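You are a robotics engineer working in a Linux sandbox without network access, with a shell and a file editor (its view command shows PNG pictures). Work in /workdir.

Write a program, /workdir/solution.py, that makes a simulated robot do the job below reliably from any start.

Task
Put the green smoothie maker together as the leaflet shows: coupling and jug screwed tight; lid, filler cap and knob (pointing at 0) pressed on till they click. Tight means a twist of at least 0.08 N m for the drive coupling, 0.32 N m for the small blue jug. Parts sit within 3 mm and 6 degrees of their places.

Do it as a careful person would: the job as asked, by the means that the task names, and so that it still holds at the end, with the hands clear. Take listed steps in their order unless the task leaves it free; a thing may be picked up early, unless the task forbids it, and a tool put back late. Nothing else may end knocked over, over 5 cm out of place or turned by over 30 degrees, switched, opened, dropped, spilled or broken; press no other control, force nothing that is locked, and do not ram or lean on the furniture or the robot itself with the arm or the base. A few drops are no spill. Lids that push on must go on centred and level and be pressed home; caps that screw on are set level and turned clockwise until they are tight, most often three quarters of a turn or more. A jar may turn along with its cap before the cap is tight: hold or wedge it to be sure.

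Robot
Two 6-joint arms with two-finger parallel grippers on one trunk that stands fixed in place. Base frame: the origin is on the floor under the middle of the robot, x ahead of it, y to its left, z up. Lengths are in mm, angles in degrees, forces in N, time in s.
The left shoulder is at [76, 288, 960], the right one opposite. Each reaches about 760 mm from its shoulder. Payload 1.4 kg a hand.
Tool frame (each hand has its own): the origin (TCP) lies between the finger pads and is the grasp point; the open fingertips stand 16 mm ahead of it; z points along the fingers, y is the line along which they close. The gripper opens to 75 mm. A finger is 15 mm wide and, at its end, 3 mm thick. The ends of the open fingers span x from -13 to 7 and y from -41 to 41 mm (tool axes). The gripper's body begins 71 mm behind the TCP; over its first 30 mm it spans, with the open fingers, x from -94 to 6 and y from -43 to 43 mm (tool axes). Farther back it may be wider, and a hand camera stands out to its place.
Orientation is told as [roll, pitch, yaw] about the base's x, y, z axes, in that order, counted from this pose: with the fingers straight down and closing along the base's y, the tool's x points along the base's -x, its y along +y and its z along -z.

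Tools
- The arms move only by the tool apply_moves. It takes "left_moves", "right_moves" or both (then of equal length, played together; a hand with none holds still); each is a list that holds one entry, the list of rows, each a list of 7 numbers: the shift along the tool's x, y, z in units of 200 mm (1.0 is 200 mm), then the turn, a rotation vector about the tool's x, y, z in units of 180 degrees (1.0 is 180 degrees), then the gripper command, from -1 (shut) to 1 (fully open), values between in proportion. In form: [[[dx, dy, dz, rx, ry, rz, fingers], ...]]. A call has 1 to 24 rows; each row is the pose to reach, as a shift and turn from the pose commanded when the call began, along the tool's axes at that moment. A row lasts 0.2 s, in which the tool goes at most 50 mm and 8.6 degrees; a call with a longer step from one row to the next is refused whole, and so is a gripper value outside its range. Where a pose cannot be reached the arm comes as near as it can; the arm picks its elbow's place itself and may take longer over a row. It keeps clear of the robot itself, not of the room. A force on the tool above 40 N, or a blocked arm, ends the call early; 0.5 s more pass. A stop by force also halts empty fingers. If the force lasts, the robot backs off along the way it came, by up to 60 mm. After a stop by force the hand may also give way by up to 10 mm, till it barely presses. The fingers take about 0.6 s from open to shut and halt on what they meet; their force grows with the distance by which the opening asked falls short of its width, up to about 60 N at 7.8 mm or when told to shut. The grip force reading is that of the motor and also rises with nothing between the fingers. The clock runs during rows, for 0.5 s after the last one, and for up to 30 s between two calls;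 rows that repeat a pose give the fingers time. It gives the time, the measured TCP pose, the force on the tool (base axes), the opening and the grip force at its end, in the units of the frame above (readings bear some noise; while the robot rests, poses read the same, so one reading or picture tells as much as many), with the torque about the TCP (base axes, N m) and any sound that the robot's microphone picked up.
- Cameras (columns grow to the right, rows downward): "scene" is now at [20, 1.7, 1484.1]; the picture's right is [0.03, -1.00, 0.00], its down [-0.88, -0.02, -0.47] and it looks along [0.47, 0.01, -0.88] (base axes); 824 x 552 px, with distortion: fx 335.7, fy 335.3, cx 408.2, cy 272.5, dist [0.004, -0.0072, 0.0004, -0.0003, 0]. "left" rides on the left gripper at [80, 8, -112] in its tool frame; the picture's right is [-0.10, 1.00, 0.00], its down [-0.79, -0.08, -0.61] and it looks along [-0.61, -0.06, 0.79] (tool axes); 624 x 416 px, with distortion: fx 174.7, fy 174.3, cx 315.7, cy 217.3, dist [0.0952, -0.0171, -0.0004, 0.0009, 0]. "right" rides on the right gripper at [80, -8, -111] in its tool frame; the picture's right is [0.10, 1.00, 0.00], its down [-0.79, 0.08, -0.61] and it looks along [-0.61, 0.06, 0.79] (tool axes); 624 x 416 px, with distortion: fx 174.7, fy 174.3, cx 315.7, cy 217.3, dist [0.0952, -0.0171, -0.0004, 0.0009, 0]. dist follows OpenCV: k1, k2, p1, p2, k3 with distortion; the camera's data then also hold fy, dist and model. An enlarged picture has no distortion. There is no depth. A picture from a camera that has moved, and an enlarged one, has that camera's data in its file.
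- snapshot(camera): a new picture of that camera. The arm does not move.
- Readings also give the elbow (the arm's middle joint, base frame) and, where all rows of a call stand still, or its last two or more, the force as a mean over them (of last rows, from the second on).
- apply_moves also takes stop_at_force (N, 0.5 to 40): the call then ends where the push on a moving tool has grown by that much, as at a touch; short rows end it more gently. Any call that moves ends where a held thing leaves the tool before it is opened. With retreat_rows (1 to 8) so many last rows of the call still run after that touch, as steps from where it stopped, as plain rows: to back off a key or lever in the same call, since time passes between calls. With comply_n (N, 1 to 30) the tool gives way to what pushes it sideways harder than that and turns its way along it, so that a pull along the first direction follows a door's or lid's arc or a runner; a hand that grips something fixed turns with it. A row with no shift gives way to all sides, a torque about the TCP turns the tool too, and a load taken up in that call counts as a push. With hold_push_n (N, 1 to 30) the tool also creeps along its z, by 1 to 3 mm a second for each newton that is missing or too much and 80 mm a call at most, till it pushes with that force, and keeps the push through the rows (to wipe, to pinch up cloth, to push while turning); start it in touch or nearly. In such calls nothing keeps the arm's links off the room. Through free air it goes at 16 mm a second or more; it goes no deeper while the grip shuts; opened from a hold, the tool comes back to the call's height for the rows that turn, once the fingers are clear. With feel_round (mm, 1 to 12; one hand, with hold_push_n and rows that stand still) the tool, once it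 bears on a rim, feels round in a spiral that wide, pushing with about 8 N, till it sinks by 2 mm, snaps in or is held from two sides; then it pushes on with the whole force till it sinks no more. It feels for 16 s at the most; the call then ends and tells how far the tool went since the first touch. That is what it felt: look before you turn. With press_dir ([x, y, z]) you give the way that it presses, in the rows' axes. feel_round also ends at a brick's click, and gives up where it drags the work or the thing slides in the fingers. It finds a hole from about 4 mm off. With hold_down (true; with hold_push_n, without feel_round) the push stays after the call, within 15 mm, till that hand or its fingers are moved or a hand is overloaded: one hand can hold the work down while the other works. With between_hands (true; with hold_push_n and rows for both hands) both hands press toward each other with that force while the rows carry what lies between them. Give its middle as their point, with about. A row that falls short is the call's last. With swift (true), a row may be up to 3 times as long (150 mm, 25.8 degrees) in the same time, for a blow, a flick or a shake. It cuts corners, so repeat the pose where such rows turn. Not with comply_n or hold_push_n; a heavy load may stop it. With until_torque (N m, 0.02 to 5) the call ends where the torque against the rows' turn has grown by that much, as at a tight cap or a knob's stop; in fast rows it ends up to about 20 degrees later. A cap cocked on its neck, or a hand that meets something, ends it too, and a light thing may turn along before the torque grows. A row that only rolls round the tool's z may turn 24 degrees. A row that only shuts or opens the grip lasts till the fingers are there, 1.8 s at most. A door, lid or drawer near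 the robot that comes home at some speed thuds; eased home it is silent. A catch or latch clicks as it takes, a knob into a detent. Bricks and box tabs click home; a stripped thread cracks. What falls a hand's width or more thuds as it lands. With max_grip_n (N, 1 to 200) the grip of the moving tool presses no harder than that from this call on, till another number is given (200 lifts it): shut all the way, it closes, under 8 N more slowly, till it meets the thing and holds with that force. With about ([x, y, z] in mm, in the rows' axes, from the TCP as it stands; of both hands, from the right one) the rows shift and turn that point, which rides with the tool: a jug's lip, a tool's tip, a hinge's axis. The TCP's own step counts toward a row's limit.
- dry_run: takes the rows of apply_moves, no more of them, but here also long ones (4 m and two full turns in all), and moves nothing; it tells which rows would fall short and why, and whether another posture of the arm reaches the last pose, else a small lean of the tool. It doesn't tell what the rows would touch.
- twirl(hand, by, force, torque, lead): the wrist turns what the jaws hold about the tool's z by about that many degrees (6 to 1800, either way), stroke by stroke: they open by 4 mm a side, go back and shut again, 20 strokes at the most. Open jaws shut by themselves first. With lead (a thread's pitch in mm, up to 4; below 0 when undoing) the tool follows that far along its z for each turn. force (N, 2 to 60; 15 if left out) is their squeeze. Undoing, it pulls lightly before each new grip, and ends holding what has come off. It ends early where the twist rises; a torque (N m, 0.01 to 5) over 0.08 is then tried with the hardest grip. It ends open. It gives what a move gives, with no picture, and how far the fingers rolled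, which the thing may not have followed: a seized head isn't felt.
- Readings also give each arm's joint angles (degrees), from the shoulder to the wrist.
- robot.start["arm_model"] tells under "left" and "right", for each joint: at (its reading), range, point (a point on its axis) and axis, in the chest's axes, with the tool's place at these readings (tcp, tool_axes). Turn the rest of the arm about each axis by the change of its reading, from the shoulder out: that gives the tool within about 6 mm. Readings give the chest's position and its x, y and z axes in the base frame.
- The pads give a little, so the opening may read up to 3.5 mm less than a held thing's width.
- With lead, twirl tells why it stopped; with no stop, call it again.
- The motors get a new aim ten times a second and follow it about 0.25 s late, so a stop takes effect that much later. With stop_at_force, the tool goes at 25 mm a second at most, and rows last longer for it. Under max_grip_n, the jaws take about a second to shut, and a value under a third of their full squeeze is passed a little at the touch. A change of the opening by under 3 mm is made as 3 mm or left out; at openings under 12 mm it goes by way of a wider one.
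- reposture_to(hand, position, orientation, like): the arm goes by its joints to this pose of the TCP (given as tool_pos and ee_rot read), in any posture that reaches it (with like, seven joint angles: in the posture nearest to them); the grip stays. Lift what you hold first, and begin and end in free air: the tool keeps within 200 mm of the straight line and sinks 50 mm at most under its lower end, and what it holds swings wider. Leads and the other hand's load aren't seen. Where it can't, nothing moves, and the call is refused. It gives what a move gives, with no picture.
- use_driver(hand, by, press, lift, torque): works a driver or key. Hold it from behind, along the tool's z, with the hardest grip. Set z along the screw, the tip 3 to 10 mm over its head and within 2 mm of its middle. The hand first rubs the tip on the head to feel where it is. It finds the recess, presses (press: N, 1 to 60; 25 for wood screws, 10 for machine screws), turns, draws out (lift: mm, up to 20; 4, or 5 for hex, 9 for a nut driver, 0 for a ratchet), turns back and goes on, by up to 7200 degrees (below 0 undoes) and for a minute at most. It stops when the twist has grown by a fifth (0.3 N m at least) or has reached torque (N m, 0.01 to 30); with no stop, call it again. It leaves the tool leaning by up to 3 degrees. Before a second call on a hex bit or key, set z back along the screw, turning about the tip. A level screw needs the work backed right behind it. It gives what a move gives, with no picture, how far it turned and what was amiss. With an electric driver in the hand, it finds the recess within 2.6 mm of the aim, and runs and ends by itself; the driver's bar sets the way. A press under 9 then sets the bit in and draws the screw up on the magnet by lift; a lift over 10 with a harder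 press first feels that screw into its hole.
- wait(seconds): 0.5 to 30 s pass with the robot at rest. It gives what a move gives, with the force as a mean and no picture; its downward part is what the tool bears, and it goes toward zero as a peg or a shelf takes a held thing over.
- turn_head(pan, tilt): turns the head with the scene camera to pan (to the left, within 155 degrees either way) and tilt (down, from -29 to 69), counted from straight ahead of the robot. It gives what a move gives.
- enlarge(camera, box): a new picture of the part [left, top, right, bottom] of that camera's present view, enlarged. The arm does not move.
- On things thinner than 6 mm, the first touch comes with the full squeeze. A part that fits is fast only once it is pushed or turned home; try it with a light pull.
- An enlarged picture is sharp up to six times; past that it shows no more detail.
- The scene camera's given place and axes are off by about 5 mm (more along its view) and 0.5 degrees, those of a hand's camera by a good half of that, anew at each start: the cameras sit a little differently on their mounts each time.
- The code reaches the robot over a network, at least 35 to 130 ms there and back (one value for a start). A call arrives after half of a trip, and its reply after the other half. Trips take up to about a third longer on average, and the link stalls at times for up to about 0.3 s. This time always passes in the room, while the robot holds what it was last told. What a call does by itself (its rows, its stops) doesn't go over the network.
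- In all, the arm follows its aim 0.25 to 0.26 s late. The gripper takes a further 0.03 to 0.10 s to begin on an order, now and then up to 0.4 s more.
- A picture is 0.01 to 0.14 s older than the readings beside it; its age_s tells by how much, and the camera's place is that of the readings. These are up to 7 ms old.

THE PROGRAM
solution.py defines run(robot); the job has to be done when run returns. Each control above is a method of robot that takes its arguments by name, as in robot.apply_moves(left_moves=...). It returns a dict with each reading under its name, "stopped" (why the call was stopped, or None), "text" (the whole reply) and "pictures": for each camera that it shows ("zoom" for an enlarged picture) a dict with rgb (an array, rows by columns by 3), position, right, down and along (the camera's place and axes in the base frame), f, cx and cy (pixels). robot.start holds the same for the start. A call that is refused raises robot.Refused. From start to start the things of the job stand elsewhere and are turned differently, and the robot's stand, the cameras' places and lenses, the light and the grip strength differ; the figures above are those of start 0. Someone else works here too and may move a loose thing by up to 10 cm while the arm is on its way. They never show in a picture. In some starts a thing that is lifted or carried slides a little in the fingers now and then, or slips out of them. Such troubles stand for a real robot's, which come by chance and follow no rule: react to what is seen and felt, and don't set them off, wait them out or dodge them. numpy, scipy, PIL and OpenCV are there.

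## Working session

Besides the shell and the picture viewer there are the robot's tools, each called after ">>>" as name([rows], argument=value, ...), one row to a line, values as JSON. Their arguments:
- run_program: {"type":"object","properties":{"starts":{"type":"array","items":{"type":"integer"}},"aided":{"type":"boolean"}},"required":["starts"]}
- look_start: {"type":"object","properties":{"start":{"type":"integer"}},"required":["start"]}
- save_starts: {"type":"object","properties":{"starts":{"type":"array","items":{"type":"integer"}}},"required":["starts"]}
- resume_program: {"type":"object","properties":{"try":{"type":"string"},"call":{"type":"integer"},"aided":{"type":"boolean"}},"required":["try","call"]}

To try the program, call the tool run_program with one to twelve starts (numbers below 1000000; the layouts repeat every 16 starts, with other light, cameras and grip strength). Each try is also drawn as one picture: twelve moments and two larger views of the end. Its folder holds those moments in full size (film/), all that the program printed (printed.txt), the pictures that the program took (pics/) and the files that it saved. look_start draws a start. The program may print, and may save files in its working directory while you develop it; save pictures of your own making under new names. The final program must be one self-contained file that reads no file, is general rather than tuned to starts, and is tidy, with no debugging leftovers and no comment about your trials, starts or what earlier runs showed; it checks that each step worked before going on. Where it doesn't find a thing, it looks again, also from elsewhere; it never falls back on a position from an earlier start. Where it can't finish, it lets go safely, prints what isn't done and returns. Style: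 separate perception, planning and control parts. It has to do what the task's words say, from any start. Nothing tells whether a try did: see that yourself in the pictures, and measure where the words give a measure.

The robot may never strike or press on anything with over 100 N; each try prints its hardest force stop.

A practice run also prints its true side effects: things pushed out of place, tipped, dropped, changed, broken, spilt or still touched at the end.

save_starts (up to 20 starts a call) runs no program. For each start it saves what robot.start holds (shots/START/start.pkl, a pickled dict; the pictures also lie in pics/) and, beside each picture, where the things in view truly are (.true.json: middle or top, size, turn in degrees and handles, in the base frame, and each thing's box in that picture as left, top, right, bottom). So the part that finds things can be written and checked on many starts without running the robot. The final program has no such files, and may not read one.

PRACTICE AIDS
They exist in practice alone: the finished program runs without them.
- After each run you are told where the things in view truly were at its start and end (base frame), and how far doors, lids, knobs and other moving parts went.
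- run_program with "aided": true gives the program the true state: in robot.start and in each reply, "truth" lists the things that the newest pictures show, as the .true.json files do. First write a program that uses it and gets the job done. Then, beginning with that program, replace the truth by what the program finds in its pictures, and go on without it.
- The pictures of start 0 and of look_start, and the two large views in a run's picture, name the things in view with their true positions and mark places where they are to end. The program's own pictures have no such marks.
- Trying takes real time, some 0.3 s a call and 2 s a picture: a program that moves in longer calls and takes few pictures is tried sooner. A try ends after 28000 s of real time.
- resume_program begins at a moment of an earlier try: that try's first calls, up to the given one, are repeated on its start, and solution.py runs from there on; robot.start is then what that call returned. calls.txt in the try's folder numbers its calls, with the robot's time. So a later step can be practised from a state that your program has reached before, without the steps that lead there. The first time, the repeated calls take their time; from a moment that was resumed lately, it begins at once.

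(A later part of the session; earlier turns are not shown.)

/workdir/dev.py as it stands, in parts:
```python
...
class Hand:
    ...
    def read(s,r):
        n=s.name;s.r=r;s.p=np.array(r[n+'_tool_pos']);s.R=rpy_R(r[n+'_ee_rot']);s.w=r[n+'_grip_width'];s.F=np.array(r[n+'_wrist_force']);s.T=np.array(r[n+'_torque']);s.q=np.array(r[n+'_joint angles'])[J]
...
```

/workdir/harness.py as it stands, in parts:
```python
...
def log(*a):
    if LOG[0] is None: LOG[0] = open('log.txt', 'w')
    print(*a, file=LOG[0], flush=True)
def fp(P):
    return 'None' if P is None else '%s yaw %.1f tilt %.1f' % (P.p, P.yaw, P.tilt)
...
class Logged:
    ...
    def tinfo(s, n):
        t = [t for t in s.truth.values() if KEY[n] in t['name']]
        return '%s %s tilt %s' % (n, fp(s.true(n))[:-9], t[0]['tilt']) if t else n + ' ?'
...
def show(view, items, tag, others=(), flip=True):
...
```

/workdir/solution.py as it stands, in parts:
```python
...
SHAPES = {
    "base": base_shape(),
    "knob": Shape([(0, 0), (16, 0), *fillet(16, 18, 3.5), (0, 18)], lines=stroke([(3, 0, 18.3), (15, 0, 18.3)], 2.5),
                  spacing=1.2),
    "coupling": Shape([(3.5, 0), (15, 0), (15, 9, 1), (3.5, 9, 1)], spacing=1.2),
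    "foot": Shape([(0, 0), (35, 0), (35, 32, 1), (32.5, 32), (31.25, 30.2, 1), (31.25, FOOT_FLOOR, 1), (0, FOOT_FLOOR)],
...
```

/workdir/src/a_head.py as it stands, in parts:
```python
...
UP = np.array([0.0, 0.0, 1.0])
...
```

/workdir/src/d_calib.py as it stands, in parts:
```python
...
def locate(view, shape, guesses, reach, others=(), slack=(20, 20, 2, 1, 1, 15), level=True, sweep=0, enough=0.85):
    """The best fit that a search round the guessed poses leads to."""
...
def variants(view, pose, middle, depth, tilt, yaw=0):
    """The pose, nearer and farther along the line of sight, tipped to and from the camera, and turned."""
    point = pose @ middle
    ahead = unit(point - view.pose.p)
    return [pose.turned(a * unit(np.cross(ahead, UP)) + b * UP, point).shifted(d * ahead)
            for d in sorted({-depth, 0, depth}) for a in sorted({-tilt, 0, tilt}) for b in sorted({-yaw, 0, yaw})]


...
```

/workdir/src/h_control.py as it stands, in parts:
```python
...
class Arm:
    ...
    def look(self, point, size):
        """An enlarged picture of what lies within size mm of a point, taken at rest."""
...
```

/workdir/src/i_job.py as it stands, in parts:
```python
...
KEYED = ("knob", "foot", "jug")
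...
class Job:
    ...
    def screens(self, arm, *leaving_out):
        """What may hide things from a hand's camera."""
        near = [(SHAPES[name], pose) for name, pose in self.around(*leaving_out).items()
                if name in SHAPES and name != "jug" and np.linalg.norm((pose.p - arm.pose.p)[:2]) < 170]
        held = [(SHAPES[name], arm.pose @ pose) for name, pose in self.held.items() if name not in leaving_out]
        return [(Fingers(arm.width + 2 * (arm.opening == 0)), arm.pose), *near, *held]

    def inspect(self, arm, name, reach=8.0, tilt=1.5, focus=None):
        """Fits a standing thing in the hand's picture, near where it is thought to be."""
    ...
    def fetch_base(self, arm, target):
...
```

```bash
cd /workdir; cat src/f_kin.py src/g_plan.py src/h_control.py
```

```text
# =============================================================================
# Planning: kinematics
# =============================================================================

JOINT_LOW = np.array([-140.0, -88, 28, -88, -88, -118])
JOINT_HIGH = np.array([140.0, 118, 175, 88, 88, 118])
UPPER_ARM, FOREARM, FOREARM_BEND = 264.0, np.hypot(245, 60), np.arctan2(60, 245)
WRIST, HAND, TCP_OFFSET = 74.0, 166.3, 44.0


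def tool_axes(yaw, lean):
    """The tool with its closing line level, leaning so that the fingers point toward yaw."""
    return rot_z(yaw) @ rot([0, -lean, 0]) @ TOOL_DOWN


class Linkage:
    """One arm's joints: swing, shoulder, elbow, wrist pitch, wrist yaw and roll."""

    def __init__(self, side):
        self.root = np.array([60.0, 300.0 * side, 960.0])

    def chain(self, joints):
        """The tool's pose, and a point and the axis of each joint."""
        swing, shoulder, elbow, pitch, yaw, roll = np.radians(joints)
        out = np.array([np.cos(swing), np.sin(swing), 0])
        side = np.array([-np.sin(swing), np.cos(swing), 0])
        fore = shoulder + elbow - FOREARM_BEND
        dip = shoulder + elbow + pitch - np.pi / 2
        ahead = np.cos(dip) * out - np.sin(dip) * UP
        under = -np.sin(dip) * out - np.cos(dip) * UP
        at_shoulder = self.root + 20 * out
        at_elbow = at_shoulder + UPPER_ARM * (np.sin(shoulder) * out + np.cos(shoulder) * UP)
        at_pitch = at_elbow + FOREARM * (np.sin(fore) * out + np.cos(fore) * UP)
        at_yaw = at_pitch + WRIST * ahead
        z = np.cos(yaw) * ahead + np.sin(yaw) * side
        level = np.cos(yaw) * side - np.sin(yaw) * ahead
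        x, y = np.cos(roll) * under + np.sin(roll) * level, np.cos(roll) * level - np.sin(roll) * under
        pose = Pose(at_yaw + HAND * z + TCP_OFFSET * x, np.array([x, y, z]).T)
        points = np.array([self.root, at_shoulder, at_elbow, at_pitch, at_yaw, at_yaw])
        return pose, points, np.array([UP, side, side, side, -under, z])

    def forward(self, joints):
        return self.chain(joints)[0]

    def jacobian(self, joints, point):
        """Shift of a point in the hand (mm) and turn of the hand, for a radian of each joint."""
        _, points, axes = self.chain(joints)
        return np.vstack([np.cross(axes, point - points).T, axes.T])

    def inverse(self, pose):
        """The joint angles for a pose; out of reach, the arm is stretched toward it."""
        x, z = pose.R[:, 0], pose.R[:, 2]
        wrist = pose.p - HAND * z - TCP_OFFSET * x - self.root
        swing = np.arctan2(wrist[1], wrist[0])
        out = np.array([np.cos(swing), np.sin(swing), 0])
        side = np.array([-np.sin(swing), np.cos(swing), 0])
        yaw = np.arcsin(np.clip(z @ side, -1, 1))
        dip = np.arctan2(-z[2], z @ out)
        r, h = wrist @ out - 20 - WRIST * np.cos(dip), wrist[2] + WRIST * np.sin(dip)
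        bend = np.arccos(np.clip((r * r + h * h - UPPER_ARM ** 2 - FOREARM ** 2) / (2 * UPPER_ARM * FOREARM), -1, 1))
        shoulder = np.arctan2(r, h) - np.arctan2(FOREARM * np.sin(bend), UPPER_ARM + FOREARM * np.cos(bend))
        elbow = bend + FOREARM_BEND
        ahead = np.cos(dip) * out - np.sin(dip) * UP
        under = -np.sin(dip) * out - np.cos(dip) * UP
        roll = np.arctan2(x @ (np.cos(yaw) * side - np.sin(yaw) * ahead), x @ under)
        return np.degrees([swing, shoulder, elbow, dip - shoulder - elbow + np.pi / 2, yaw, roll])


# =============================================================================
# Planning: clearance, grasps and routes
# =============================================================================

# What each thing fills: tubes (inner radius, outer radius, bottom, top) and boxes (low corner, high corner).
BULK = {
    "base": ([(0, 63, 0, 55), (0, 57, 55, 82), (0, 50, 82, COLLAR_FLOOR), (COLLAR_IN, COLLAR_OUT, 90, COLLAR_TOP)],
             [((40, -43, 0), (134.5, 43, 34.5))]),
    "knob": ([(0, 16, 0, 18)], []),
    "coupling": ([(0, 15, 0, 12)], []),
    "foot": ([(0, 35, 0, FOOT_FLOOR), (31, 35, 0, 32)], [((-45, -7, 0), (45, 7, 10))]),
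    "ring": ([(23, 30, 0, 4)], []),
    "jug": ([(0, 44, 0, 35), (42, 50, 35, 95), (49, 53, 95, 125), (52, 55, 125, 150)], [((48, -7, 46), (99, 7, 138))]),
    "lid": ([(0, 58, 0, 15), (18, 26, 0, 30)], []),
    "cap": ([(0, 22, 0, 28)], []),
    "mounting plate": ([], [((-70, -405, 875), (157, 405, 900))]),
    "table": ([], [((-2000, -2000, 0), (2000, 2000, TRAY))]),
}


def clearance(spheres, things):
    """The least gap between spheres (..., n, 4) and the named things at their poses."""
    points, least = spheres[..., :3], np.inf
    for name, pose in things.items():
        local = pose.inv @ points
        flat = np.stack([np.hypot(local[..., 0], local[..., 1]), local[..., 2]], axis=-1)
        tubes, boxes = BULK[name]
        spans = [(flat, (r0 or -r1, z0), (r1, z1)) for r0, r1, z0, z1 in tubes] + [(local, *box) for box in boxes]
        for where, low, high in spans:
            outside = np.maximum(np.subtract(low, where), where - high)
            gap = np.linalg.norm(np.maximum(outside, 0), axis=-1) + np.minimum(outside.max(axis=-1), 0)
            least = np.minimum(least, (gap - spheres[..., 3]).min(axis=-1))
    return least


def hand_spheres(opening, side, tip_allowance=0.0):
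    """Spheres (x, y, z, radius) that cover the hand, in the tool's frame."""
    spheres = []
    for back in (0, 7, 15, 24, 35, 48, 63, 80):
        radius = -tip_allowance * max(0, 1 - back / 30)
        for x in np.linspace(-7 - 0.9 * back, 7, 2 + back // 14):
            for y in (opening / 2, opening / 2 + min(3 + 0.36 * back, 26)):
                spheres += [(x, y, 16 - back, radius), (x, -y, 16 - back, radius)]
    spheres += [(x, y, -88, 19) for x in (-78, -44, -10) for y in (-32, 0, 32)]
    spheres += [(-44, 0, z, 38) for z in (-125, -165, -205)]
    return np.array(spheres + [(84, 8 * side, -117, 24), (45, 0, -130, 16)], float)


def part_spheres(name, held):
    """Points on the outside of a held part, in the tool's frame."""
    tubes, boxes = BULK[name]
    points = [r * heading(a) + z * UP for _, r, *ends in tubes for z in ends for a in range(0, 360, 30)]
    points += [corner for box in boxes for edge in box_edges(*box) for corner in edge]
    return np.hstack([held @ np.array(points), np.zeros((len(points), 1))])


def placed(spheres, poses):
    return np.array([np.hstack([pose @ spheres[:, :3], spheres[:, 3:]]) for pose in poses])


class Grip:
    """How a part is taken: across its middle, or by its wall at that radius, with the fingertips at that height."""

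    def __init__(self, opening, height, wall=0.0, force=200):
        self.opening, self.height, self.wall, self.force = opening, height, wall, force

    def pose(self, part, yaw, lean, side=0):
        axes = tool_axes(yaw, lean)
        toe = axes @ [7 if lean >= 0 else -7, 0, 16]
        spot = part @ (self.height * UP) + side * self.wall * heading(yaw + 90) - axes @ [1, 0, 9]
        return Pose([spot[0], spot[1], (part @ (self.height * UP))[2] - toe[2]], axes)


GRIPS = {
    "base": Grip(32, COLLAR_FLOOR + 2, wall=40.4),
    "knob": Grip(48, 3),
    "coupling": Grip(46, 1.5, force=30),
    "foot": Grip(24, 22, wall=33),
    "ring": Grip(24, -0.5, wall=26.25, force=15),
    "jug": Grip(24, 136, wall=53.5),
    "lid": Grip(72, 17.5),
    "cap": Grip(62, 10.5),
}
YAWS = np.arange(-180, 180, 5)
LEANS = np.arange(-30, 65, 5)


class Planner:
    """Chooses grasps and routes for one arm."""

    def __init__(self, linkage, calibration, side):
        self.linkage, self.calibration, self.side = linkage, calibration, side

    def margin(self, pose):
        """How far the joints stay from their limits at a pose; below zero it is out of reach."""
        joints = self.linkage.inverse(pose) - self.calibration.offsets
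        return min(np.min(joints - JOINT_LOW), np.min(JOINT_HIGH - joints))

    def within_reach(self, pose):
        joints = self.linkage.inverse(pose) - self.calibration.offsets
        return np.clip(joints, JOINT_LOW + 3, JOINT_HIGH - 3) + self.calibration.offsets

    def merits(self, name, part, lean, side, things, rise=35.0):
        """How good each of YAWS is for holding the part at that pose; below zero it will not do."""
        poses = [GRIPS[name].pose(part, yaw, lean, side) for yaw in YAWS]
        reach = np.array([min(self.margin(pose) - 5, self.margin(pose.raised(rise)) - 1) for pose in poses])
        merit = np.minimum(reach / 15, 1)
        near = np.flatnonzero(reach > 0)
        if len(near):
            spheres = placed(hand_spheres(GRIPS[name].opening, self.side, 9), [poses[i] for i in near])
            room = (clearance(spheres, things) - 3) / 8
            merit[near] = np.minimum(merit[near], room) * 0.6 + 0.4 * merit[near] * (room > 0)
        straight = np.cos(np.radians(YAWS - bearing(part.p - self.linkage.root)))
        return np.where(merit > 0, merit + 0.1 * (1 + straight) + 0.15 * np.cos(np.radians(2 * lean - 30)), -1.0)

    def table(self, name, part, things, leans=LEANS, rise=35.0):
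        sides = (-1, 1) if GRIPS[name].wall else (0,)
        return {(lean, side): self.merits(name, part, lean, side, things, rise) for lean in leans for side in sides}

    def route(self, start, end, spheres, things):
        """Poses from start to end by way of the joints, raised as far as it takes to stay clear."""
        wanted = min(18.0, *clearance(placed(spheres, [start, end]), things)) - 1
        best, best_room = None, -np.inf
        for level in np.arange(min(start.p[2], end.p[2]), 1130, 25):
            stations = [self.linkage.inverse(start)]
            stations += [self.within_reach(pose.raised(level - pose.p[2])) for pose in (start, end) if level > pose.p[2]]
            stations.append(self.linkage.inverse(end))
            path = [self.linkage.forward(joints) for a, b in zip(stations, stations[1:])
                    for joints in np.linspace(a, b, int(np.abs(b - a).max() / 4) + 2)[1:]]
            room = clearance(placed(spheres, path), things).min()
            if room > best_room + 0.5:
                best, best_room = path, room
            if room >= wanted:
                break
        return best


def best_transfer(picks, puts, turns=None):
    """The best (merit, lean, side, pick yaw, put yaw), for a part that must turn by one of turns (None: by any)."""
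    best = (-1.0, 0, 0, 0, 0)
    for key, pick in picks.items():
        put = puts[key]
        options = [(pick.argmax(), YAWS[put.argmax()], min(pick.max(), put.max()) + 0.1 * (pick.max() + put.max()))]
        if turns is not None:
            options = []
            for turn in turns:
                shifted = np.minimum(*(np.roll(put, -int(way(turn / 5))) for way in (np.floor, np.ceil)))
                both = np.minimum(pick, shifted) + 0.1 * (pick + shifted)
                options.append((both.argmax(), YAWS[both.argmax()] + turn, both.max()))
        for index, put_yaw, merit in options:
            best = max(best, (merit, *key, YAWS[index], put_yaw))
    return best


# =============================================================================
# Control
# =============================================================================


class Trouble(Exception):
    """A step did not go as planned."""


def tool_reading(reply, name):
    roll, pitch, yaw = reply[name + "_ee_rot"]
    return Pose(reply[name + "_tool_pos"], rot_z(yaw) @ rot([0, pitch, 0]) @ rot([roll, 0, 0]) @ TOOL_DOWN)


def between(start, end, step, turn):
    """Poses along the straight way from start (left out) to end."""
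    distance, angle = start.gap(end)
    count = max(1, int(np.ceil(max(distance / step, angle / turn) - 1e-6)))
    return [start.toward(end, k / count) for k in range(1, count + 1)]


def pushing(pose, point, force, twist=0.0):
    """The load about the TCP that pushes down through a point and twists clockwise."""
    return np.concatenate([-force * UP, np.cross(point - pose.p, -force * UP) / 1000 - twist * UP])


def zoom_box(picture, local, size):
    """The 3:2 box of a camera's plain picture that shows size mm round a point in the camera's frame."""
    height, width = picture["rgb"].shape[:2]
    depth = max(local[2], 20.0)
    flat = np.clip(local[:2] / depth, -1.8, 1.8)
    k1, k2 = picture["dist"][:2]
    pixel = flat * (1 + k1 * (flat @ flat) + k2 * (flat @ flat) ** 2) * picture["f"] + [picture["cx"], picture["cy"]]
    half = np.clip(size * picture["f"] * np.sqrt(1 + flat @ flat) / depth, height / 12, height / 2 - 1) * np.array([1.5, 1])
    pixel = np.clip(pixel, half, [width, height] - half)
    return [int(v) for v in (*(pixel - half), *(pixel + half))]


class Arm:
    """Moves one hand to true poses, through soft joints that have friction, and looks with its camera."""

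    STIFFNESS = np.array([80.0, 80.0, 80.0, 10.0, 10.0, 10.0])
    SAG = np.array([0.0, 0.0, -0.25, 0.2, 0.0, 0.0])
    FRICTION = np.array([0.22, 0.72, 0.55, 0.3, 0.3, 0.3])
    PLAY = np.array([0.16, 0.0, 0.0, 0.0, 0.0, 0.0])

    def __init__(self, robot, name):
        self.robot, self.name = robot, name
        self.side = 1 if name == "left" else -1
        self.linkage = Linkage(self.side)
        self.calibration = Calibration(self.linkage)
        self.planner = Planner(self.linkage, self.calibration, self.side)
        self.clicks, self.ways = 0, None
        self.take(robot.start)
        self.command, self.opening, self.load = self.reading, self.width, np.zeros(6)
        self.lens = robot.start["pictures"][name]
        self.mount = self.reading.inv @ camera_pose(self.lens)

    def take(self, reply):
        self.reply = reply
        self.reading = tool_reading(reply, self.name)
        self.width = reply[self.name + "_grip_width"]
        self.clicks += "click" in reply["text"].lower()

    @property
    def lag(self):
        """How far each joint's aim lies beyond its reading."""
        return self.linkage.inverse(self.command) - self.linkage.inverse(self.reading)

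    @property
    def joints(self):
        """The joint readings, less the play that the motors have taken up."""
        return self.linkage.inverse(self.reading) - self.PLAY * np.clip(self.lag / 0.2, -1, 1)

    @property
    def pose(self):
        return self.calibration.tool(self.joints)

    def look(self, point, size):
        """An enlarged picture of what lies within size mm of a point, taken at rest."""
        for _ in range(3):
            local = self.calibration.camera(self.joints, self.mount).inv @ point
            picture = self.robot.enlarge(camera=self.name, box=zoom_box(self.lens, local, size))["pictures"]["zoom"]
            before, self.reading = self.reading, camera_pose(picture) @ self.mount.inv
            if before.gap(self.reading)[0] < 1.2:
                break
            self.send([self.command])
        view = View(picture, self.calibration.camera(self.joints, self.mount))
        view.joints, view.mount = self.joints, self.mount
        return view

    def send(self, commands, **options):
        """Runs commanded poses as rows; tells whether all of them ran."""
        rows = []
        for command in commands:
            rows += between(rows[-1] if rows else self.command, command, 49.0, 8.4)
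        for first in range(0, len(rows), 24):
            steps = [self.command.inv @ row for row in rows[first:first + 24]]
            grip = float(np.clip(self.opening / 37.5 - 1, -1, 1))
            moves = [[[*map(float, step.p / 200), *map(float, rot_vector(step.R) / 180), grip] for step in steps]]
            self.take(self.robot.apply_moves(**{self.name + "_moves": moves}, **options))
            if self.reply["stopped"]:
                self.command, self.load = self.reading, np.zeros(6)
                return False
            self.command = rows[first + len(steps) - 1]
        return True

    def strain(self, joints, load):
        """How far the joints' aims must lead for the hand to exert a force (N) and a torque about the TCP (N m)."""
        jacobian = self.linkage.jacobian(joints, self.linkage.forward(joints).p)
        return np.degrees(jacobian.T @ (load * [1e-3, 1e-3, 1e-3, 1, 1, 1]) / self.STIFFNESS)

    def aims(self, poses, load, insist):
        """Commands that lead each joint by its friction and its share of the load, to pass through the poses."""
        joints = self.joints
        band = self.FRICTION + self.PLAY
        lead = self.linkage.inverse(self.command) - joints - self.SAG - self.strain(joints, self.load)
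        lead = np.clip(lead, *np.outer([-1, 1], band * (3 if insist else 1)))
        commands = []
        for count, pose in enumerate(poses, 1):
            target = self.linkage.inverse(pose) - self.calibration.offsets
            way, travel = np.sign(target - joints), np.abs(target - joints)
            lead += np.minimum(travel / (0.2 * band), 1) ** 2 * way * np.maximum(band - way * lead, 0)
            share = self.load + (load - self.load) * min(1, count / min(len(poses), 6))
            commands.append(self.linkage.forward(target + lead + self.SAG + self.strain(target, share)))
            joints = target
        return commands

    def move(self, *poses, step=35.0, turn=6.5, load=None, insist=False, **options):
        """Moves along straight ways through the poses, exerting a load; tells whether it got through."""
        load = np.zeros(6) if load is None else np.array(load, float)
        path = [self.pose]
        for pose in poses:
            path += between(path[-1], pose, step, turn)
        path += path[-1:] * (int(np.linalg.norm(load - self.load) / 4) + 2 - len(path))
        commands = self.aims(path[1:], load, insist)
        self.load, self.ways = load, None
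        return self.send(commands, **options)

    def settle(self, pose, point=(0, 0, 0), within=1.2, tries=3):
        """Corrects until a point that rides with the hand is where the pose puts it; gives what is left."""
        for attempt in range(tries + 1):
            miss = np.linalg.norm((self.pose @ point - pose @ point) * [1, 1, 0.7])
            if attempt == tries or (miss < within and self.pose.gap(pose)[1] < 1.2):
                return miss
            self.move(pose, load=self.load, insist=True)

    def creep(self, point, steps, push=0.0):
        """Shifts a point in the hand by small steps (x, y, z, turn) and leans on what it meets with push N.

        Only the wrist and the shoulder move; the swing and the elbow stay put in their friction.
        """
        joints, aim = self.joints, self.linkage.inverse(self.command)
        if self.ways is None:
            lead = aim - joints - self.SAG - self.strain(joints, self.load)
            aim[[0, 2]] -= lead[[0, 2]]
            self.ways = np.clip(lead / self.FRICTION, -1, 1)
        load = pushing(self.pose, point, push)
        aim += self.strain(joints, load - self.load)
        jacobian = np.radians(self.linkage.jacobian(joints + self.calibration.offsets, point)[[0, 1, 2, 5]])
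        jacobian[3] = np.degrees(jacobian[3])
        commands, ways = [], self.ways
        for step in np.array(steps, float):
            change = np.zeros(6)
            change[1] = np.linalg.solve(jacobian[:, [1, 3, 4, 5]], step)[0]
            change[1] *= change[1] * step[2] < 0
            change[3:] = np.linalg.solve(jacobian[[0, 1, 3], 3:], (step - jacobian @ change)[[0, 1, 3]])
            turned = np.where(np.abs(change) > 0.04, np.sign(change), ways)
            aim = aim + change + (turned - ways) * self.FRICTION
            commands.append(self.linkage.forward(aim))
            ways = turned
        self.load = load
        self.ways = ways if self.send(commands) else None

    def set_opening(self, opening, **options):
        self.opening = opening
        self.send([self.command], **options)
        return self.width
```

```bash
cd /workdir; cat src/i_job.py harness.py exp2.py which.py build.sh lg.sh
```

```text
# =============================================================================
# The job
# =============================================================================

# Where a part sits on the thing that takes it, and how far above that it first meets it.
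SEATS = {
    "knob": ("base", upright(SHAFT, -90), 8.3),
    "coupling": ("base", upright((COLLAR_FLOOR + 0.5) * UP), 6.8),
    "foot": ("base", upright(COLLAR_FLOOR * UP, 90), 11.25),
    "ring": ("foot", upright(FOOT_FLOOR * UP), 13.0),
    "jug": ("foot", upright((FOOT_FLOOR + 4) * UP), 9.0),
    "lid": ("jug", upright(139.5 * UP), 10.5),
    "cap": ("lid", upright(22.5 * UP), 7.5),
}


KEYED = ("knob", "foot", "jug")
FOCUS = {"knob": ((104, 0, 36), 42), "coupling": ((0, 0, 98), 45), "foot": ((0, 0, 98), 45)}


class Job:
    def __init__(self, robot):
        self.robot = robot
        self.left, self.right = Arm(robot, "left"), Arm(robot, "right")
        self.things = {"table": Pose(), "mounting plate": Pose()}
        self.held = {}

    # ---- moving about ----

    def around(self, *leaving_out):
        return {name: pose for name, pose in self.things.items() if name not in leaving_out and name not in self.held}

    def travel(self, arm, pose, carrying=None):
        spheres = hand_spheres(max(arm.opening, arm.width), arm.side)
        if carrying:
            spheres = np.vstack([spheres, part_spheres(carrying, self.held[carrying])])
        path = arm.planner.route(arm.pose, pose, spheres, self.around())
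        if not arm.move(*path, pose):
            raise Trouble(f"the {arm.name} arm was stopped on its way")

    def park(self, arm):
        self.travel(arm, Pose([230, 430 * arm.side, 1000], tool_axes(0, 0)))

    # ---- looking ----

    def screens(self, arm, *leaving_out):
        """What may hide things from a hand's camera."""
        near = [(SHAPES[name], pose) for name, pose in self.around(*leaving_out).items()
                if name in SHAPES and name != "jug" and np.linalg.norm((pose.p - arm.pose.p)[:2]) < 170]
        held = [(SHAPES[name], arm.pose @ pose) for name, pose in self.held.items() if name not in leaving_out]
        return [(Fingers(arm.width + 2 * (arm.opening == 0)), arm.pose), *near, *held]

    def inspect(self, arm, name, reach=8.0, tilt=1.5, focus=None):
        """Fits a standing thing in the hand's picture, near where it is thought to be."""
        shape, guess = SHAPES[name], self.things[name]
        middle, size = ([30, 0, 70], 85) if name == "base" else (shape.height / 2 * UP, max(shape.radius, shape.height / 2))
        if focus is not None:
            middle, size = focus
        view = arm.look(guess @ middle, 1.15 * size + reach)
        ahead = unit(guess @ middle - view.pose.p)
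        guesses = [guess.shifted(ahead * d) for d in ((-12, 0, 12) if reach > 15 else (0,))]
        others = self.screens(arm, name)
        fit = locate(view, shape, guesses, reach, others, (15, 15, 3 + reach / 3, tilt, tilt, 8), level=False, sweep=15 * (name in KEYED))
        fit.view = view
        show(view, [(shape, fit.pose)], '%s %.2f' % (name, fit.quality), others)  # dev
        log('look', name, fp(fit.pose), 'q %.2f' % fit.quality, fit.count, 'true', self.robot.tinfo(name))  # dev
        if fit.quality > 0.55:
            self.things[name] = fit.pose
        return fit

    def check_held(self, arm, name):
        shape, guess = SHAPES[name], arm.pose @ self.held[name]
        view = arm.look(guess @ (shape.height / 2 * UP), 1.15 * max(shape.radius, shape.height / 2) + 8)
        others = self.screens(arm, name)
        guess = arm.pose @ self.held[name]
        fit = locate(view, shape, [guess], 8, others, (3, 3, 3, 3, 3, 4), level=False, sweep=15 * (name in KEYED))
        show(view, [(shape, fit.pose)], 'held-%s %.2f' % (name, fit.quality), others)  # dev
        log('held', name, fp(fit.pose), 'q %.2f' % fit.quality, 'shift', fit.pose.p - guess.p, rot_vector(fit.pose.R @ guess.R.T), 'true', self.robot.tinfo(name))  # dev
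        if fit.quality > 0.55:
            self.held[name] = arm.pose.inv @ fit.pose
        return fit

    def calibrate(self, arm):
        """Looks at the base from several sides to learn the arm's joint offsets."""
        key, seen = len(arm.calibration.landmarks), 0
        for swing, lean, back, up in ((0, 35, 70, 95), (0, 15, 120, 110), (40, 30, 40, 75), (-40, 30, 40, 75), (0, 55, 0, 80)):
            base = self.things["base"]
            yaw = bearing(base.p - arm.linkage.root) + swing
            pose = Pose(base @ [0, 0, COLLAR_TOP + up] - back * heading(yaw), tool_axes(yaw, lean))
            self.travel(arm, arm.linkage.forward(arm.planner.within_reach(pose)))
            fit = self.inspect(arm, "base", reach=40 if seen < 2 else 16, tilt=5)
            if fit.quality > 0.7:
                arm.calibration.note(key, base, 5.0, fit.view, fit)
                self.things["base"] = arm.calibration.landmark(key)
                seen += 1
            log('cal', arm.calibration.values, fp(self.things['base']))  # dev

    # ---- taking and setting ----

    def reach_for(self, arm, name, yaw, lean, side):
        """Brings the open fingers round a thing."""
        grip = GRIPS[name]
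        arm.opening = grip.opening
        self.travel(arm, grip.pose(self.things[name], yaw, lean, side).raised(35))
        self.inspect(arm, name, 25)
        arm.move(grip.pose(self.things[name], yaw, lean, side).raised(BULK_TOP[name] - grip.height + 6))
        self.inspect(arm, name)
        pose = grip.pose(self.things[name], yaw, lean, side)
        arm.move(pose, step=7)
        miss = arm.settle(pose, within=1.5)
        log('reach', name, arm.pose.p - pose.p)  # dev

    def take(self, arm, name, yaw, lean, side):
        self.reach_for(arm, name, yaw, lean, side)
        arm.set_opening(0, max_grip_n=GRIPS[name].force)
        self.inspect(arm, name)
        self.held[name] = arm.pose.inv @ self.things[name]
        arm.move(arm.pose.raised(20), step=10)
        self.check_held(arm, name)

    def seat(self, name, turn):
        host, local, _ = SEATS[name]
        return self.things[host] @ local @ upright((0, 0, 0), turn)

    def line_up(self, arm, name, turn):
        """Carries the held part to just above its seat."""
        host, _, entry = SEATS[name]
        self.travel(arm, self.seat(name, turn).raised(entry + 22) @ self.held[name].inv, name)
        self.inspect(arm, host, 12)
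        self.check_held(arm, name)
        arm.move(self.seat(name, turn).raised(entry + 8) @ self.held[name].inv, step=8)

    def gauge(self, arm, name, turn):
        """How far the held part is from its seat (x, y, z, yaw), by a picture of the thing that takes it."""
        self.inspect(arm, SEATS[name][0], 6, focus=FOCUS.get(name))
        seat, part = self.seat(name, turn), arm.pose @ self.held[name]
        self.report(arm, name, turn, 'gauge')  # dev
        return np.append(part.p - seat.p, wrap(part.yaw - seat.yaw) * (name in KEYED))

    def insert(self, arm, name, turn):
        entry = SEATS[name][2]
        for _ in range(10):
            off = self.gauge(arm, name, turn)
            high, true = off[2] - entry, np.linalg.norm(off[:2]) < 0.5 and abs(off[3]) < 0.7
            if high < -1.5:
                return True
            down = high + 4 if true and high < 2.5 or high < 0.4 else max(0.0, 0.7 * (high - 1.2))
            arm.creep((arm.pose @ self.held[name]).p, [[-off[0], -off[1], 0, -off[3]], [0, 0, -down / 2, 0], [0, 0, -down / 2, 0]])
            if down > high:
                break
        off = self.gauge(arm, name, turn)
        if off[2] - entry < -1.5:
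            return True
        angle = np.arange(0, 24 * 4 + 1) * 36.0
        way = np.array([[*(0.8 + a / 600) * heading(a)[:2], 0, 3 * (name in KEYED) * np.sin(np.radians(a * 0.31))] for a in angle])
        steps = np.diff(np.vstack([np.zeros(4), way]), axis=0)
        for first in range(0, 96, 12):
            arm.creep((arm.pose @ self.held[name]).p, steps[first:first + 12], 0.7)
            log('spiral', first, way[first + 11])  # dev
            off = self.gauge(arm, name, turn)
            if off[2] - entry < -1.5:
                return True
        return False

    def report(self, arm, name, turn, tag):  # dev
        S, P = self.seat(name, turn), arm.pose @ self.held[name]; p = Pose(P.p - S.p, P.R @ S.R.T)  # dev
        host, local, _ = SEATS[name]  # dev
        t, h = self.robot.true(name), self.robot.true(host)  # dev
        log(tag, name, 'est', fp(p), '| true', None if t is None or h is None else (t.p - (h @ local).p, self.robot.tinfo(name)[-18:]), 'lag', arm.lag, 'clicks', arm.clicks)  # dev

    def height(self, arm, name):
        return (self.seat(name, 0).inv @ arm.pose @ self.held[name]).p[2]

    def bear(self, arm, name, turn, force, deeper=0.0, **options):
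        """Holds the part square over its seat, a little below its present height, and pushes it down."""
        seat = self.seat(name, turn)
        pose = seat.raised(self.height(arm, name) - deeper) @ self.held[name].inv
        return arm.move(pose, load=pushing(pose, pose.p if GRIPS[name].wall else seat.p, force), step=3, **options)

    def lower(self, arm, name, turn):
        """Lets the part down until it rests; gives its height over the seat."""
        for count in range(10):
            before = self.height(arm, name)
            self.bear(arm, name, turn, 0.0 if count == 0 else 1.5, deeper=3.5)
            self.report(arm, name, turn, 'lower')  # dev
            if count and before - self.height(arm, name) < 0.8:
                break
        return self.height(arm, name)

    def let_go(self, arm, name, opening=None):
        arm.move(arm.pose)
        self.things[name] = arm.pose @ self.held.pop(name)
        arm.set_opening(opening or GRIPS[name].opening)
        arm.move(arm.pose.raised(30), step=10)

    def plan(self, arm, name, turns=None):
        """The grasp that suits both the part's place and its seat, and how the part is then turned on its seat."""
        part, seat = self.things[name], self.seat(name, 0)
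        picks = arm.planner.table(name, part, self.around())
        puts = arm.planner.table(name, seat, {**self.around(), name: seat} if name != "jug" else self.around(name), rise=25)
        merit, lean, side, yaw, put_yaw = best_transfer(picks, puts, turns and [wrap(seat.yaw + t - part.yaw) for t in turns])
        log('plan', name, merit, lean, side, yaw, put_yaw)  # dev
        return merit, (yaw, lean, side), wrap(part.yaw + put_yaw - yaw - seat.yaw)

    def fetch_base(self, arm, target):
        base = self.things["base"]
        table = arm.planner.table("base", base, self.around())
        off_slot = np.abs(wrap(YAWS - base.yaw, 180)) > 27
        merit, lean, side, yaw = max((np.max(m * off_slot), *key, YAWS[np.argmax(m * off_slot)]) for key, m in table.items())
        self.reach_for(arm, "base", yaw, lean, side)
        arm.set_opening(0, max_grip_n=200)
        start, way = arm.pose, (target - self.things["base"].p) * [1, 1, 0]
        arm.move(start.shifted(way), load=[*6 * unit(way), 0, 0, 0], step=10)
        self.things["base"] = self.things["base"].shifted((arm.pose.p - start.p) * [1, 1, 0])
        arm.move(arm.pose)
        arm.set_opening(GRIPS["base"].opening)
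        arm.move(arm.pose.raised(45), step=15)
        self.inspect(arm, "base", 16)


BULK_TOP = {name: max(tube[3] for tube in tubes) for name, (tubes, _) in BULK.items() if tubes}


# ---- development harness ----
import pickle, time, os, sys, traceback
np.set_printoptions(precision=1, suppress=True, linewidth=200)
KEY = dict(knob='knob', coupling='coupling', ring='ring', foot='foot', base='base', cap='cap', lid='lid', jug='blue')
def true_pose(tr, n):
    t = [t for t in tr if KEY[n] in t['name']]
    if not t: return None
    t = t[0]; p = np.array(t['centre']); p[2] = t['foot_top_z'][0]
    if n == 'base': return upright(p, t['yaw'] - 90) @ Pose([-35.5, 0, 0])
    if n == 'jug': return upright(p, t['yaw'] + 180) @ Pose([-21.5, 0, 0])
    if n == 'knob': return upright(p, t['yaw'] + 180)
    return upright(p, t['yaw'])
LOG = [None]
def log(*a):
    if LOG[0] is None: LOG[0] = open('log.txt', 'w')
    print(*a, file=LOG[0], flush=True)
def fp(P):
    return 'None' if P is None else '%s yaw %.1f tilt %.1f' % (P.p, P.yaw, P.tilt)
SKIP = ('time', 'left_', 'right_', 'chest', 'head', 'left j', 'right j', 'truth', 'stops so far')
class Logged:
    def __init__(s, robot, n=0):
        s.r = robot; s.start = robot.start; s.Refused = robot.Refused; s.n = n; s.truth = {}; s.note(robot.start); s.t = robot.start['time']
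    def note(s, r):
        for t in r.get('truth') or []:
            s.truth[t['name']] = t
    def true(s, n): return true_pose(list(s.truth.values()), n)
    def tinfo(s, n):
        t = [t for t in s.truth.values() if KEY[n] in t['name']]
        return '%s %s tilt %s' % (n, fp(s.true(n))[:-9], t[0]['tilt']) if t else n + ' ?'
    def __getattr__(s, name):
        f = getattr(s.r, name)
        def call(**kw):
            s.n += 1
            r = f(**kw); s.note(r); s.t = r.get('time', s.t)
            if name in ('enlarge', 'snapshot', 'dry_run'): return r
            hands = [h for h in ('left', 'right') if h + '_moves' in kw or kw.get('hand') == h]
            o = {k: (np.round(v, 2).tolist() if isinstance(v, list) else v) for k, v in kw.items() if not k.endswith('_moves')}
            extra = [l for l in r['text'].split('\n') if l.strip() and not l.startswith(SKIP)]
            log('  #%d t%.1f %s %s' % (s.n, s.t, name[:5], o or ''), *['%s rows %d p%s F%s T%s w%.1f/%.0f' % (h[0], len(kw.get(h + '_moves', [[]])[0]), np.array(r[h + '_tool_pos']), np.array(r[h + '_wrist_force']), r[h + '_torque'], r[h + '_grip_width'], r[h + '_gripper_force']) for h in hands], ' | '.join(extra)[:260])
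            return r
        return call
NPIC = [0]
def show(view, items, tag, others=(), flip=True):
    im = ((view.rgb[..., ::-1] / 255.) ** .7 * 255).astype(np.uint8).copy()
    for sh, pose in items:
        p, t = visible_edges(view, sh, pose, others)
        for u in view.project(pose @ p):
            if abs(u).max() < 5000: cv2.circle(im, tuple(np.round(u * 16).astype(int)), 12, (255, 0, 255), -1, cv2.LINE_AA, 4)
    if flip: im = cv2.rotate(im, cv2.ROTATE_180)
    NPIC[0] += 1; cv2.putText(im, '%d %s' % (NPIC[0], tag), (4, 16), 0, .55, (0, 255, 255), 1)
    os.makedirs('dbg', exist_ok=True)
    nm = lambda sh: next((k for k in SHAPES if SHAPES[k] is sh), getattr(sh, 'half', 0) * 2)
    pickle.dump(dict(f=view.f, c=view.centre, png=cv2.imencode('.png', view.rgb)[1], cam=(view.pose.p, view.pose.R), items=[(nm(a), b.p, b.R) for a, b in items], others=[(nm(a), b.p, b.R) for a, b in others]), open('dbg/%03d_%s.pkl' % (NPIC[0], tag.split()[0]), 'wb'))
    cv2.imwrite('dbg/%03d_%s.jpg' % (NPIC[0], tag.split()[0]), im)

def begin(robot):
    J = Job(Logged(robot))
    J.right.move(Pose([230, -430, 1000], tool_axes(0, 0))); J.left.move(Pose([230, 430, 1000], tool_axes(0, 0)))
    J.robot.turn_head(pan=0, tilt=57); J.robot.snapshot(camera='scene')
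    for n in KEY: J.things[n] = J.robot.true(n)
    return J

def press(J, A, name, turn, forces=(4, 8, 12, 16, 20, 25, 30)):
    c = A.clicks
    for f in forces:
        J.bear(A, name, turn, f, deeper=1); J.gauge(A, name, turn)
        if A.clicks > c: break
    J.check_held(A, name); J.report(A, name, turn, 'pressed')

def strokes(J, A, name, lean, side, hi, lo, n, force, piece=30):
    grip = GRIPS[name]
    for k in range(n):
        part = J.things[name] if k else A.pose @ J.held[name]
        seat = J.seat(name, 0); part = Pose(seat @ [0, 0, (seat.inv @ part).p[2]], seat.R @ rot_z(part.yaw - seat.yaw))
        if k:
            A.move(*[grip.pose(part, y, lean, side).raised(4) for y in np.linspace(lo, hi, 12)], turn=8)
            fit = J.inspect(A, name, 5); part = J.things[name]
            if fit.quality < .7 or J.robot.true(name).p[2] < 832.5 and k < 2: break
            pose = grip.pose(part, hi, lean, side); A.move(pose); A.settle(pose, within=1.5)
            A.set_opening(0, max_grip_n=10); J.held[name] = A.pose.inv @ part
        s = A.pose; axis = (s @ J.held[name]).p; y0 = bearing(-s.R[:, 0] + s.R[:, 2] * np.sign(lean)); a0 = 0
        for a in np.append(np.arange(piece, y0 - lo - 5, piece), y0 - lo):
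            P = [s.turned(-UP * b, axis) for b in np.linspace(a0, a, 7)[1:]]; a0 = a
            ok = A.move(*P, load=pushing(s, s.p, force))
            log('turn', k, '%.0f' % a, rot_vector(A.pose.R @ s.R.T), (A.pose @ J.held[name]).p - axis, J.robot.tinfo(name), 'base', J.robot.tinfo('base')[-18:], 'lag', A.lag)
            if not ok: break
        J.gauge(A, name, 0)
        A.move(A.pose); J.things[name] = A.pose @ J.held.pop(name); A.set_opening(grip.opening - 4)
        if not ok: break
    A.move(A.pose.raised(35))

def run(robot):
    J = begin(robot); L, R = J.left, J.right
    which = WHICH[tuple(int(v) for v in [t for t in J.robot.truth.values() if 'base' in t['name']][0]['centre'][:2])]
    J.calibrate(L)
    J.fetch_base(L, np.array([480, 0, 0]))
    if which == 'knob':
        m, g, turn = J.plan(L, 'knob', [0]); J.take(L, 'knob', *g); J.line_up(L, 'knob', 0); ok = J.insert(L, 'knob', 0); print('inserted', ok)
        if ok: press(J, L, 'knob', 0); J.let_go(L, 'knob'); J.inspect(L, 'knob', tilt=5)
    if which == 'coupling':
        c = J.things['coupling']; y = bearing(c.p - L.linkage.root); az = bearing(J.things['base'].p - L.linkage.root)
        turn = c.yaw + az + 45 - y - J.things['base'].yaw
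        J.take(L, 'coupling', y, 25, 0); J.line_up(L, 'coupling', turn); ok = J.insert(L, 'coupling', turn); print('inserted', ok)
        if ok: L.set_opening(0, max_grip_n=10); strokes(J, L, 'coupling', 25, 0, az + 45, az - 45, 10, 2)
    if which == 'foot':
        m, g, turn = J.plan(L, 'foot', [0, 180]); turn = round(turn / 180) * 180
        J.take(L, 'foot', *g); J.line_up(L, 'foot', turn); ok = J.insert(L, 'foot', turn); print('inserted', ok)
        if ok: J.lower(L, 'foot', turn); J.check_held(L, 'foot'); J.gauge(L, 'foot', turn); J.let_go(L, 'foot'); J.inspect(L, 'foot', tilt=5)

WHICH={(425, -21): None, (609, -7): 'foot', (458, 6): None, (411, -28): None, (499, -116): 'coupling', (481, -99): 'knob', (512, -16): 'knob', (528, -18): 'coupling', (542, 43): 'knob', (582, -69): None, (505, -4): 'knob', (492, -121): 'foot', (524, 15): 'foot', (584, 47): 'foot', (514, 22): 'coupling', (418, -31): None}
#!/bin/bash
# build.sh [extra dev files...] -> solution.py
cd /workdir
cat $(for f in a_head b_models b_parts c_fit d_calib e_survey f_kin g_plan h_control i_job; do [ -f src/$f.py ] && echo src/$f.py; done) "$@" > solution.py
python3 -c "import solution" && echo built $(wc -l < solution.py)
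#!/bin/bash
# lg.sh run pattern [width] : log from first match on, without base looks
awk "/$2/{f=1} f" runs/$1/log.txt | grep -v "^look base" | sed -e 's/array//g; s/  */ /g; s/\[ /[/g; s/ clicks 0//; s/apply l rows/L/; s/apply r rows/R/' | cut -c1-${3:-170}
```

View /workdir/start0/pics/000_scene.png

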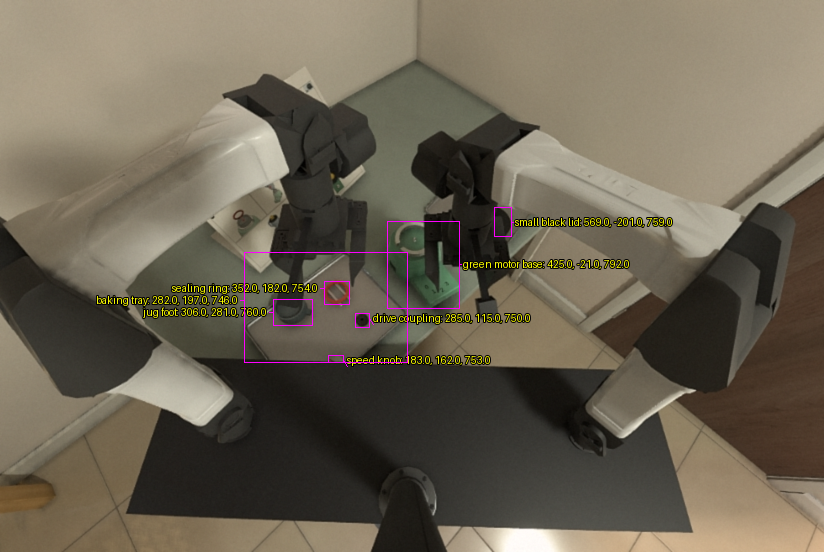

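```bash
cd /workdir; python3 - <<'EOF'
import re
s=open('src/i_job.py').read()
a=s.index('    def inspect(self'); b=s.index('    def check_held')
s=s[:a]+'''    def inspect(self, arm, name, reach=8.0, tilt=1.5, focus=None):
        """Fits a standing thing in the hand's picture, near where it is thought to be."""
        shape, guess = SHAPES[name], self.things[name]
        middle, size = ([30, 0, 70], 85) if name == "base" else (shape.height / 2 * UP, max(shape.radius, shape.height / 2))
        if focus is not None:
            middle, size = focus
        view = arm.look(guess @ middle, 1.15 * size + reach)
        others, unsure = self.screens(arm, name), tilt > 3
        guesses = variants(view, guess, middle, 12 * unsure, 4 * unsure, 8 * (unsure and name == "base"))
        slack = (15, 15, 15 if unsure else 3, tilt, tilt, 8)
        sweep = 15 * (name in KEYED or name == "base" and reach > 8)
        fit = locate(view, shape, guesses, reach, others, slack, level=reach > 8 and not unsure, sweep=sweep)
        fit.view = view
        show(view, [(shape, fit.pose)], '%s %.2f' % (name, fit.quality), others)  # dev
        log('look', name, fp(fit.pose), 'q %.2f' % fit.quality, fit.count, 'true', self.robot.tinfo(name))  # dev
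        if fit.quality > 0.6:
            self.things[name] = fit.pose
        return fit

'''+s[b:]
open('src/i_job.py','w').write(s)
s=open('exp2.py').read()
s=s.replace("""    J.fetch_base(L, np.array([480, 0, 0]))
""","""    b = J.things['base'].p
    if b[0] > 525: J.fetch_base(L, np.array([490, b[1], 0]))
""")
open('exp2.py','w').write(s)
EOF
./build.sh harness.py exp2.py which.py
```

```text
built 1339
```

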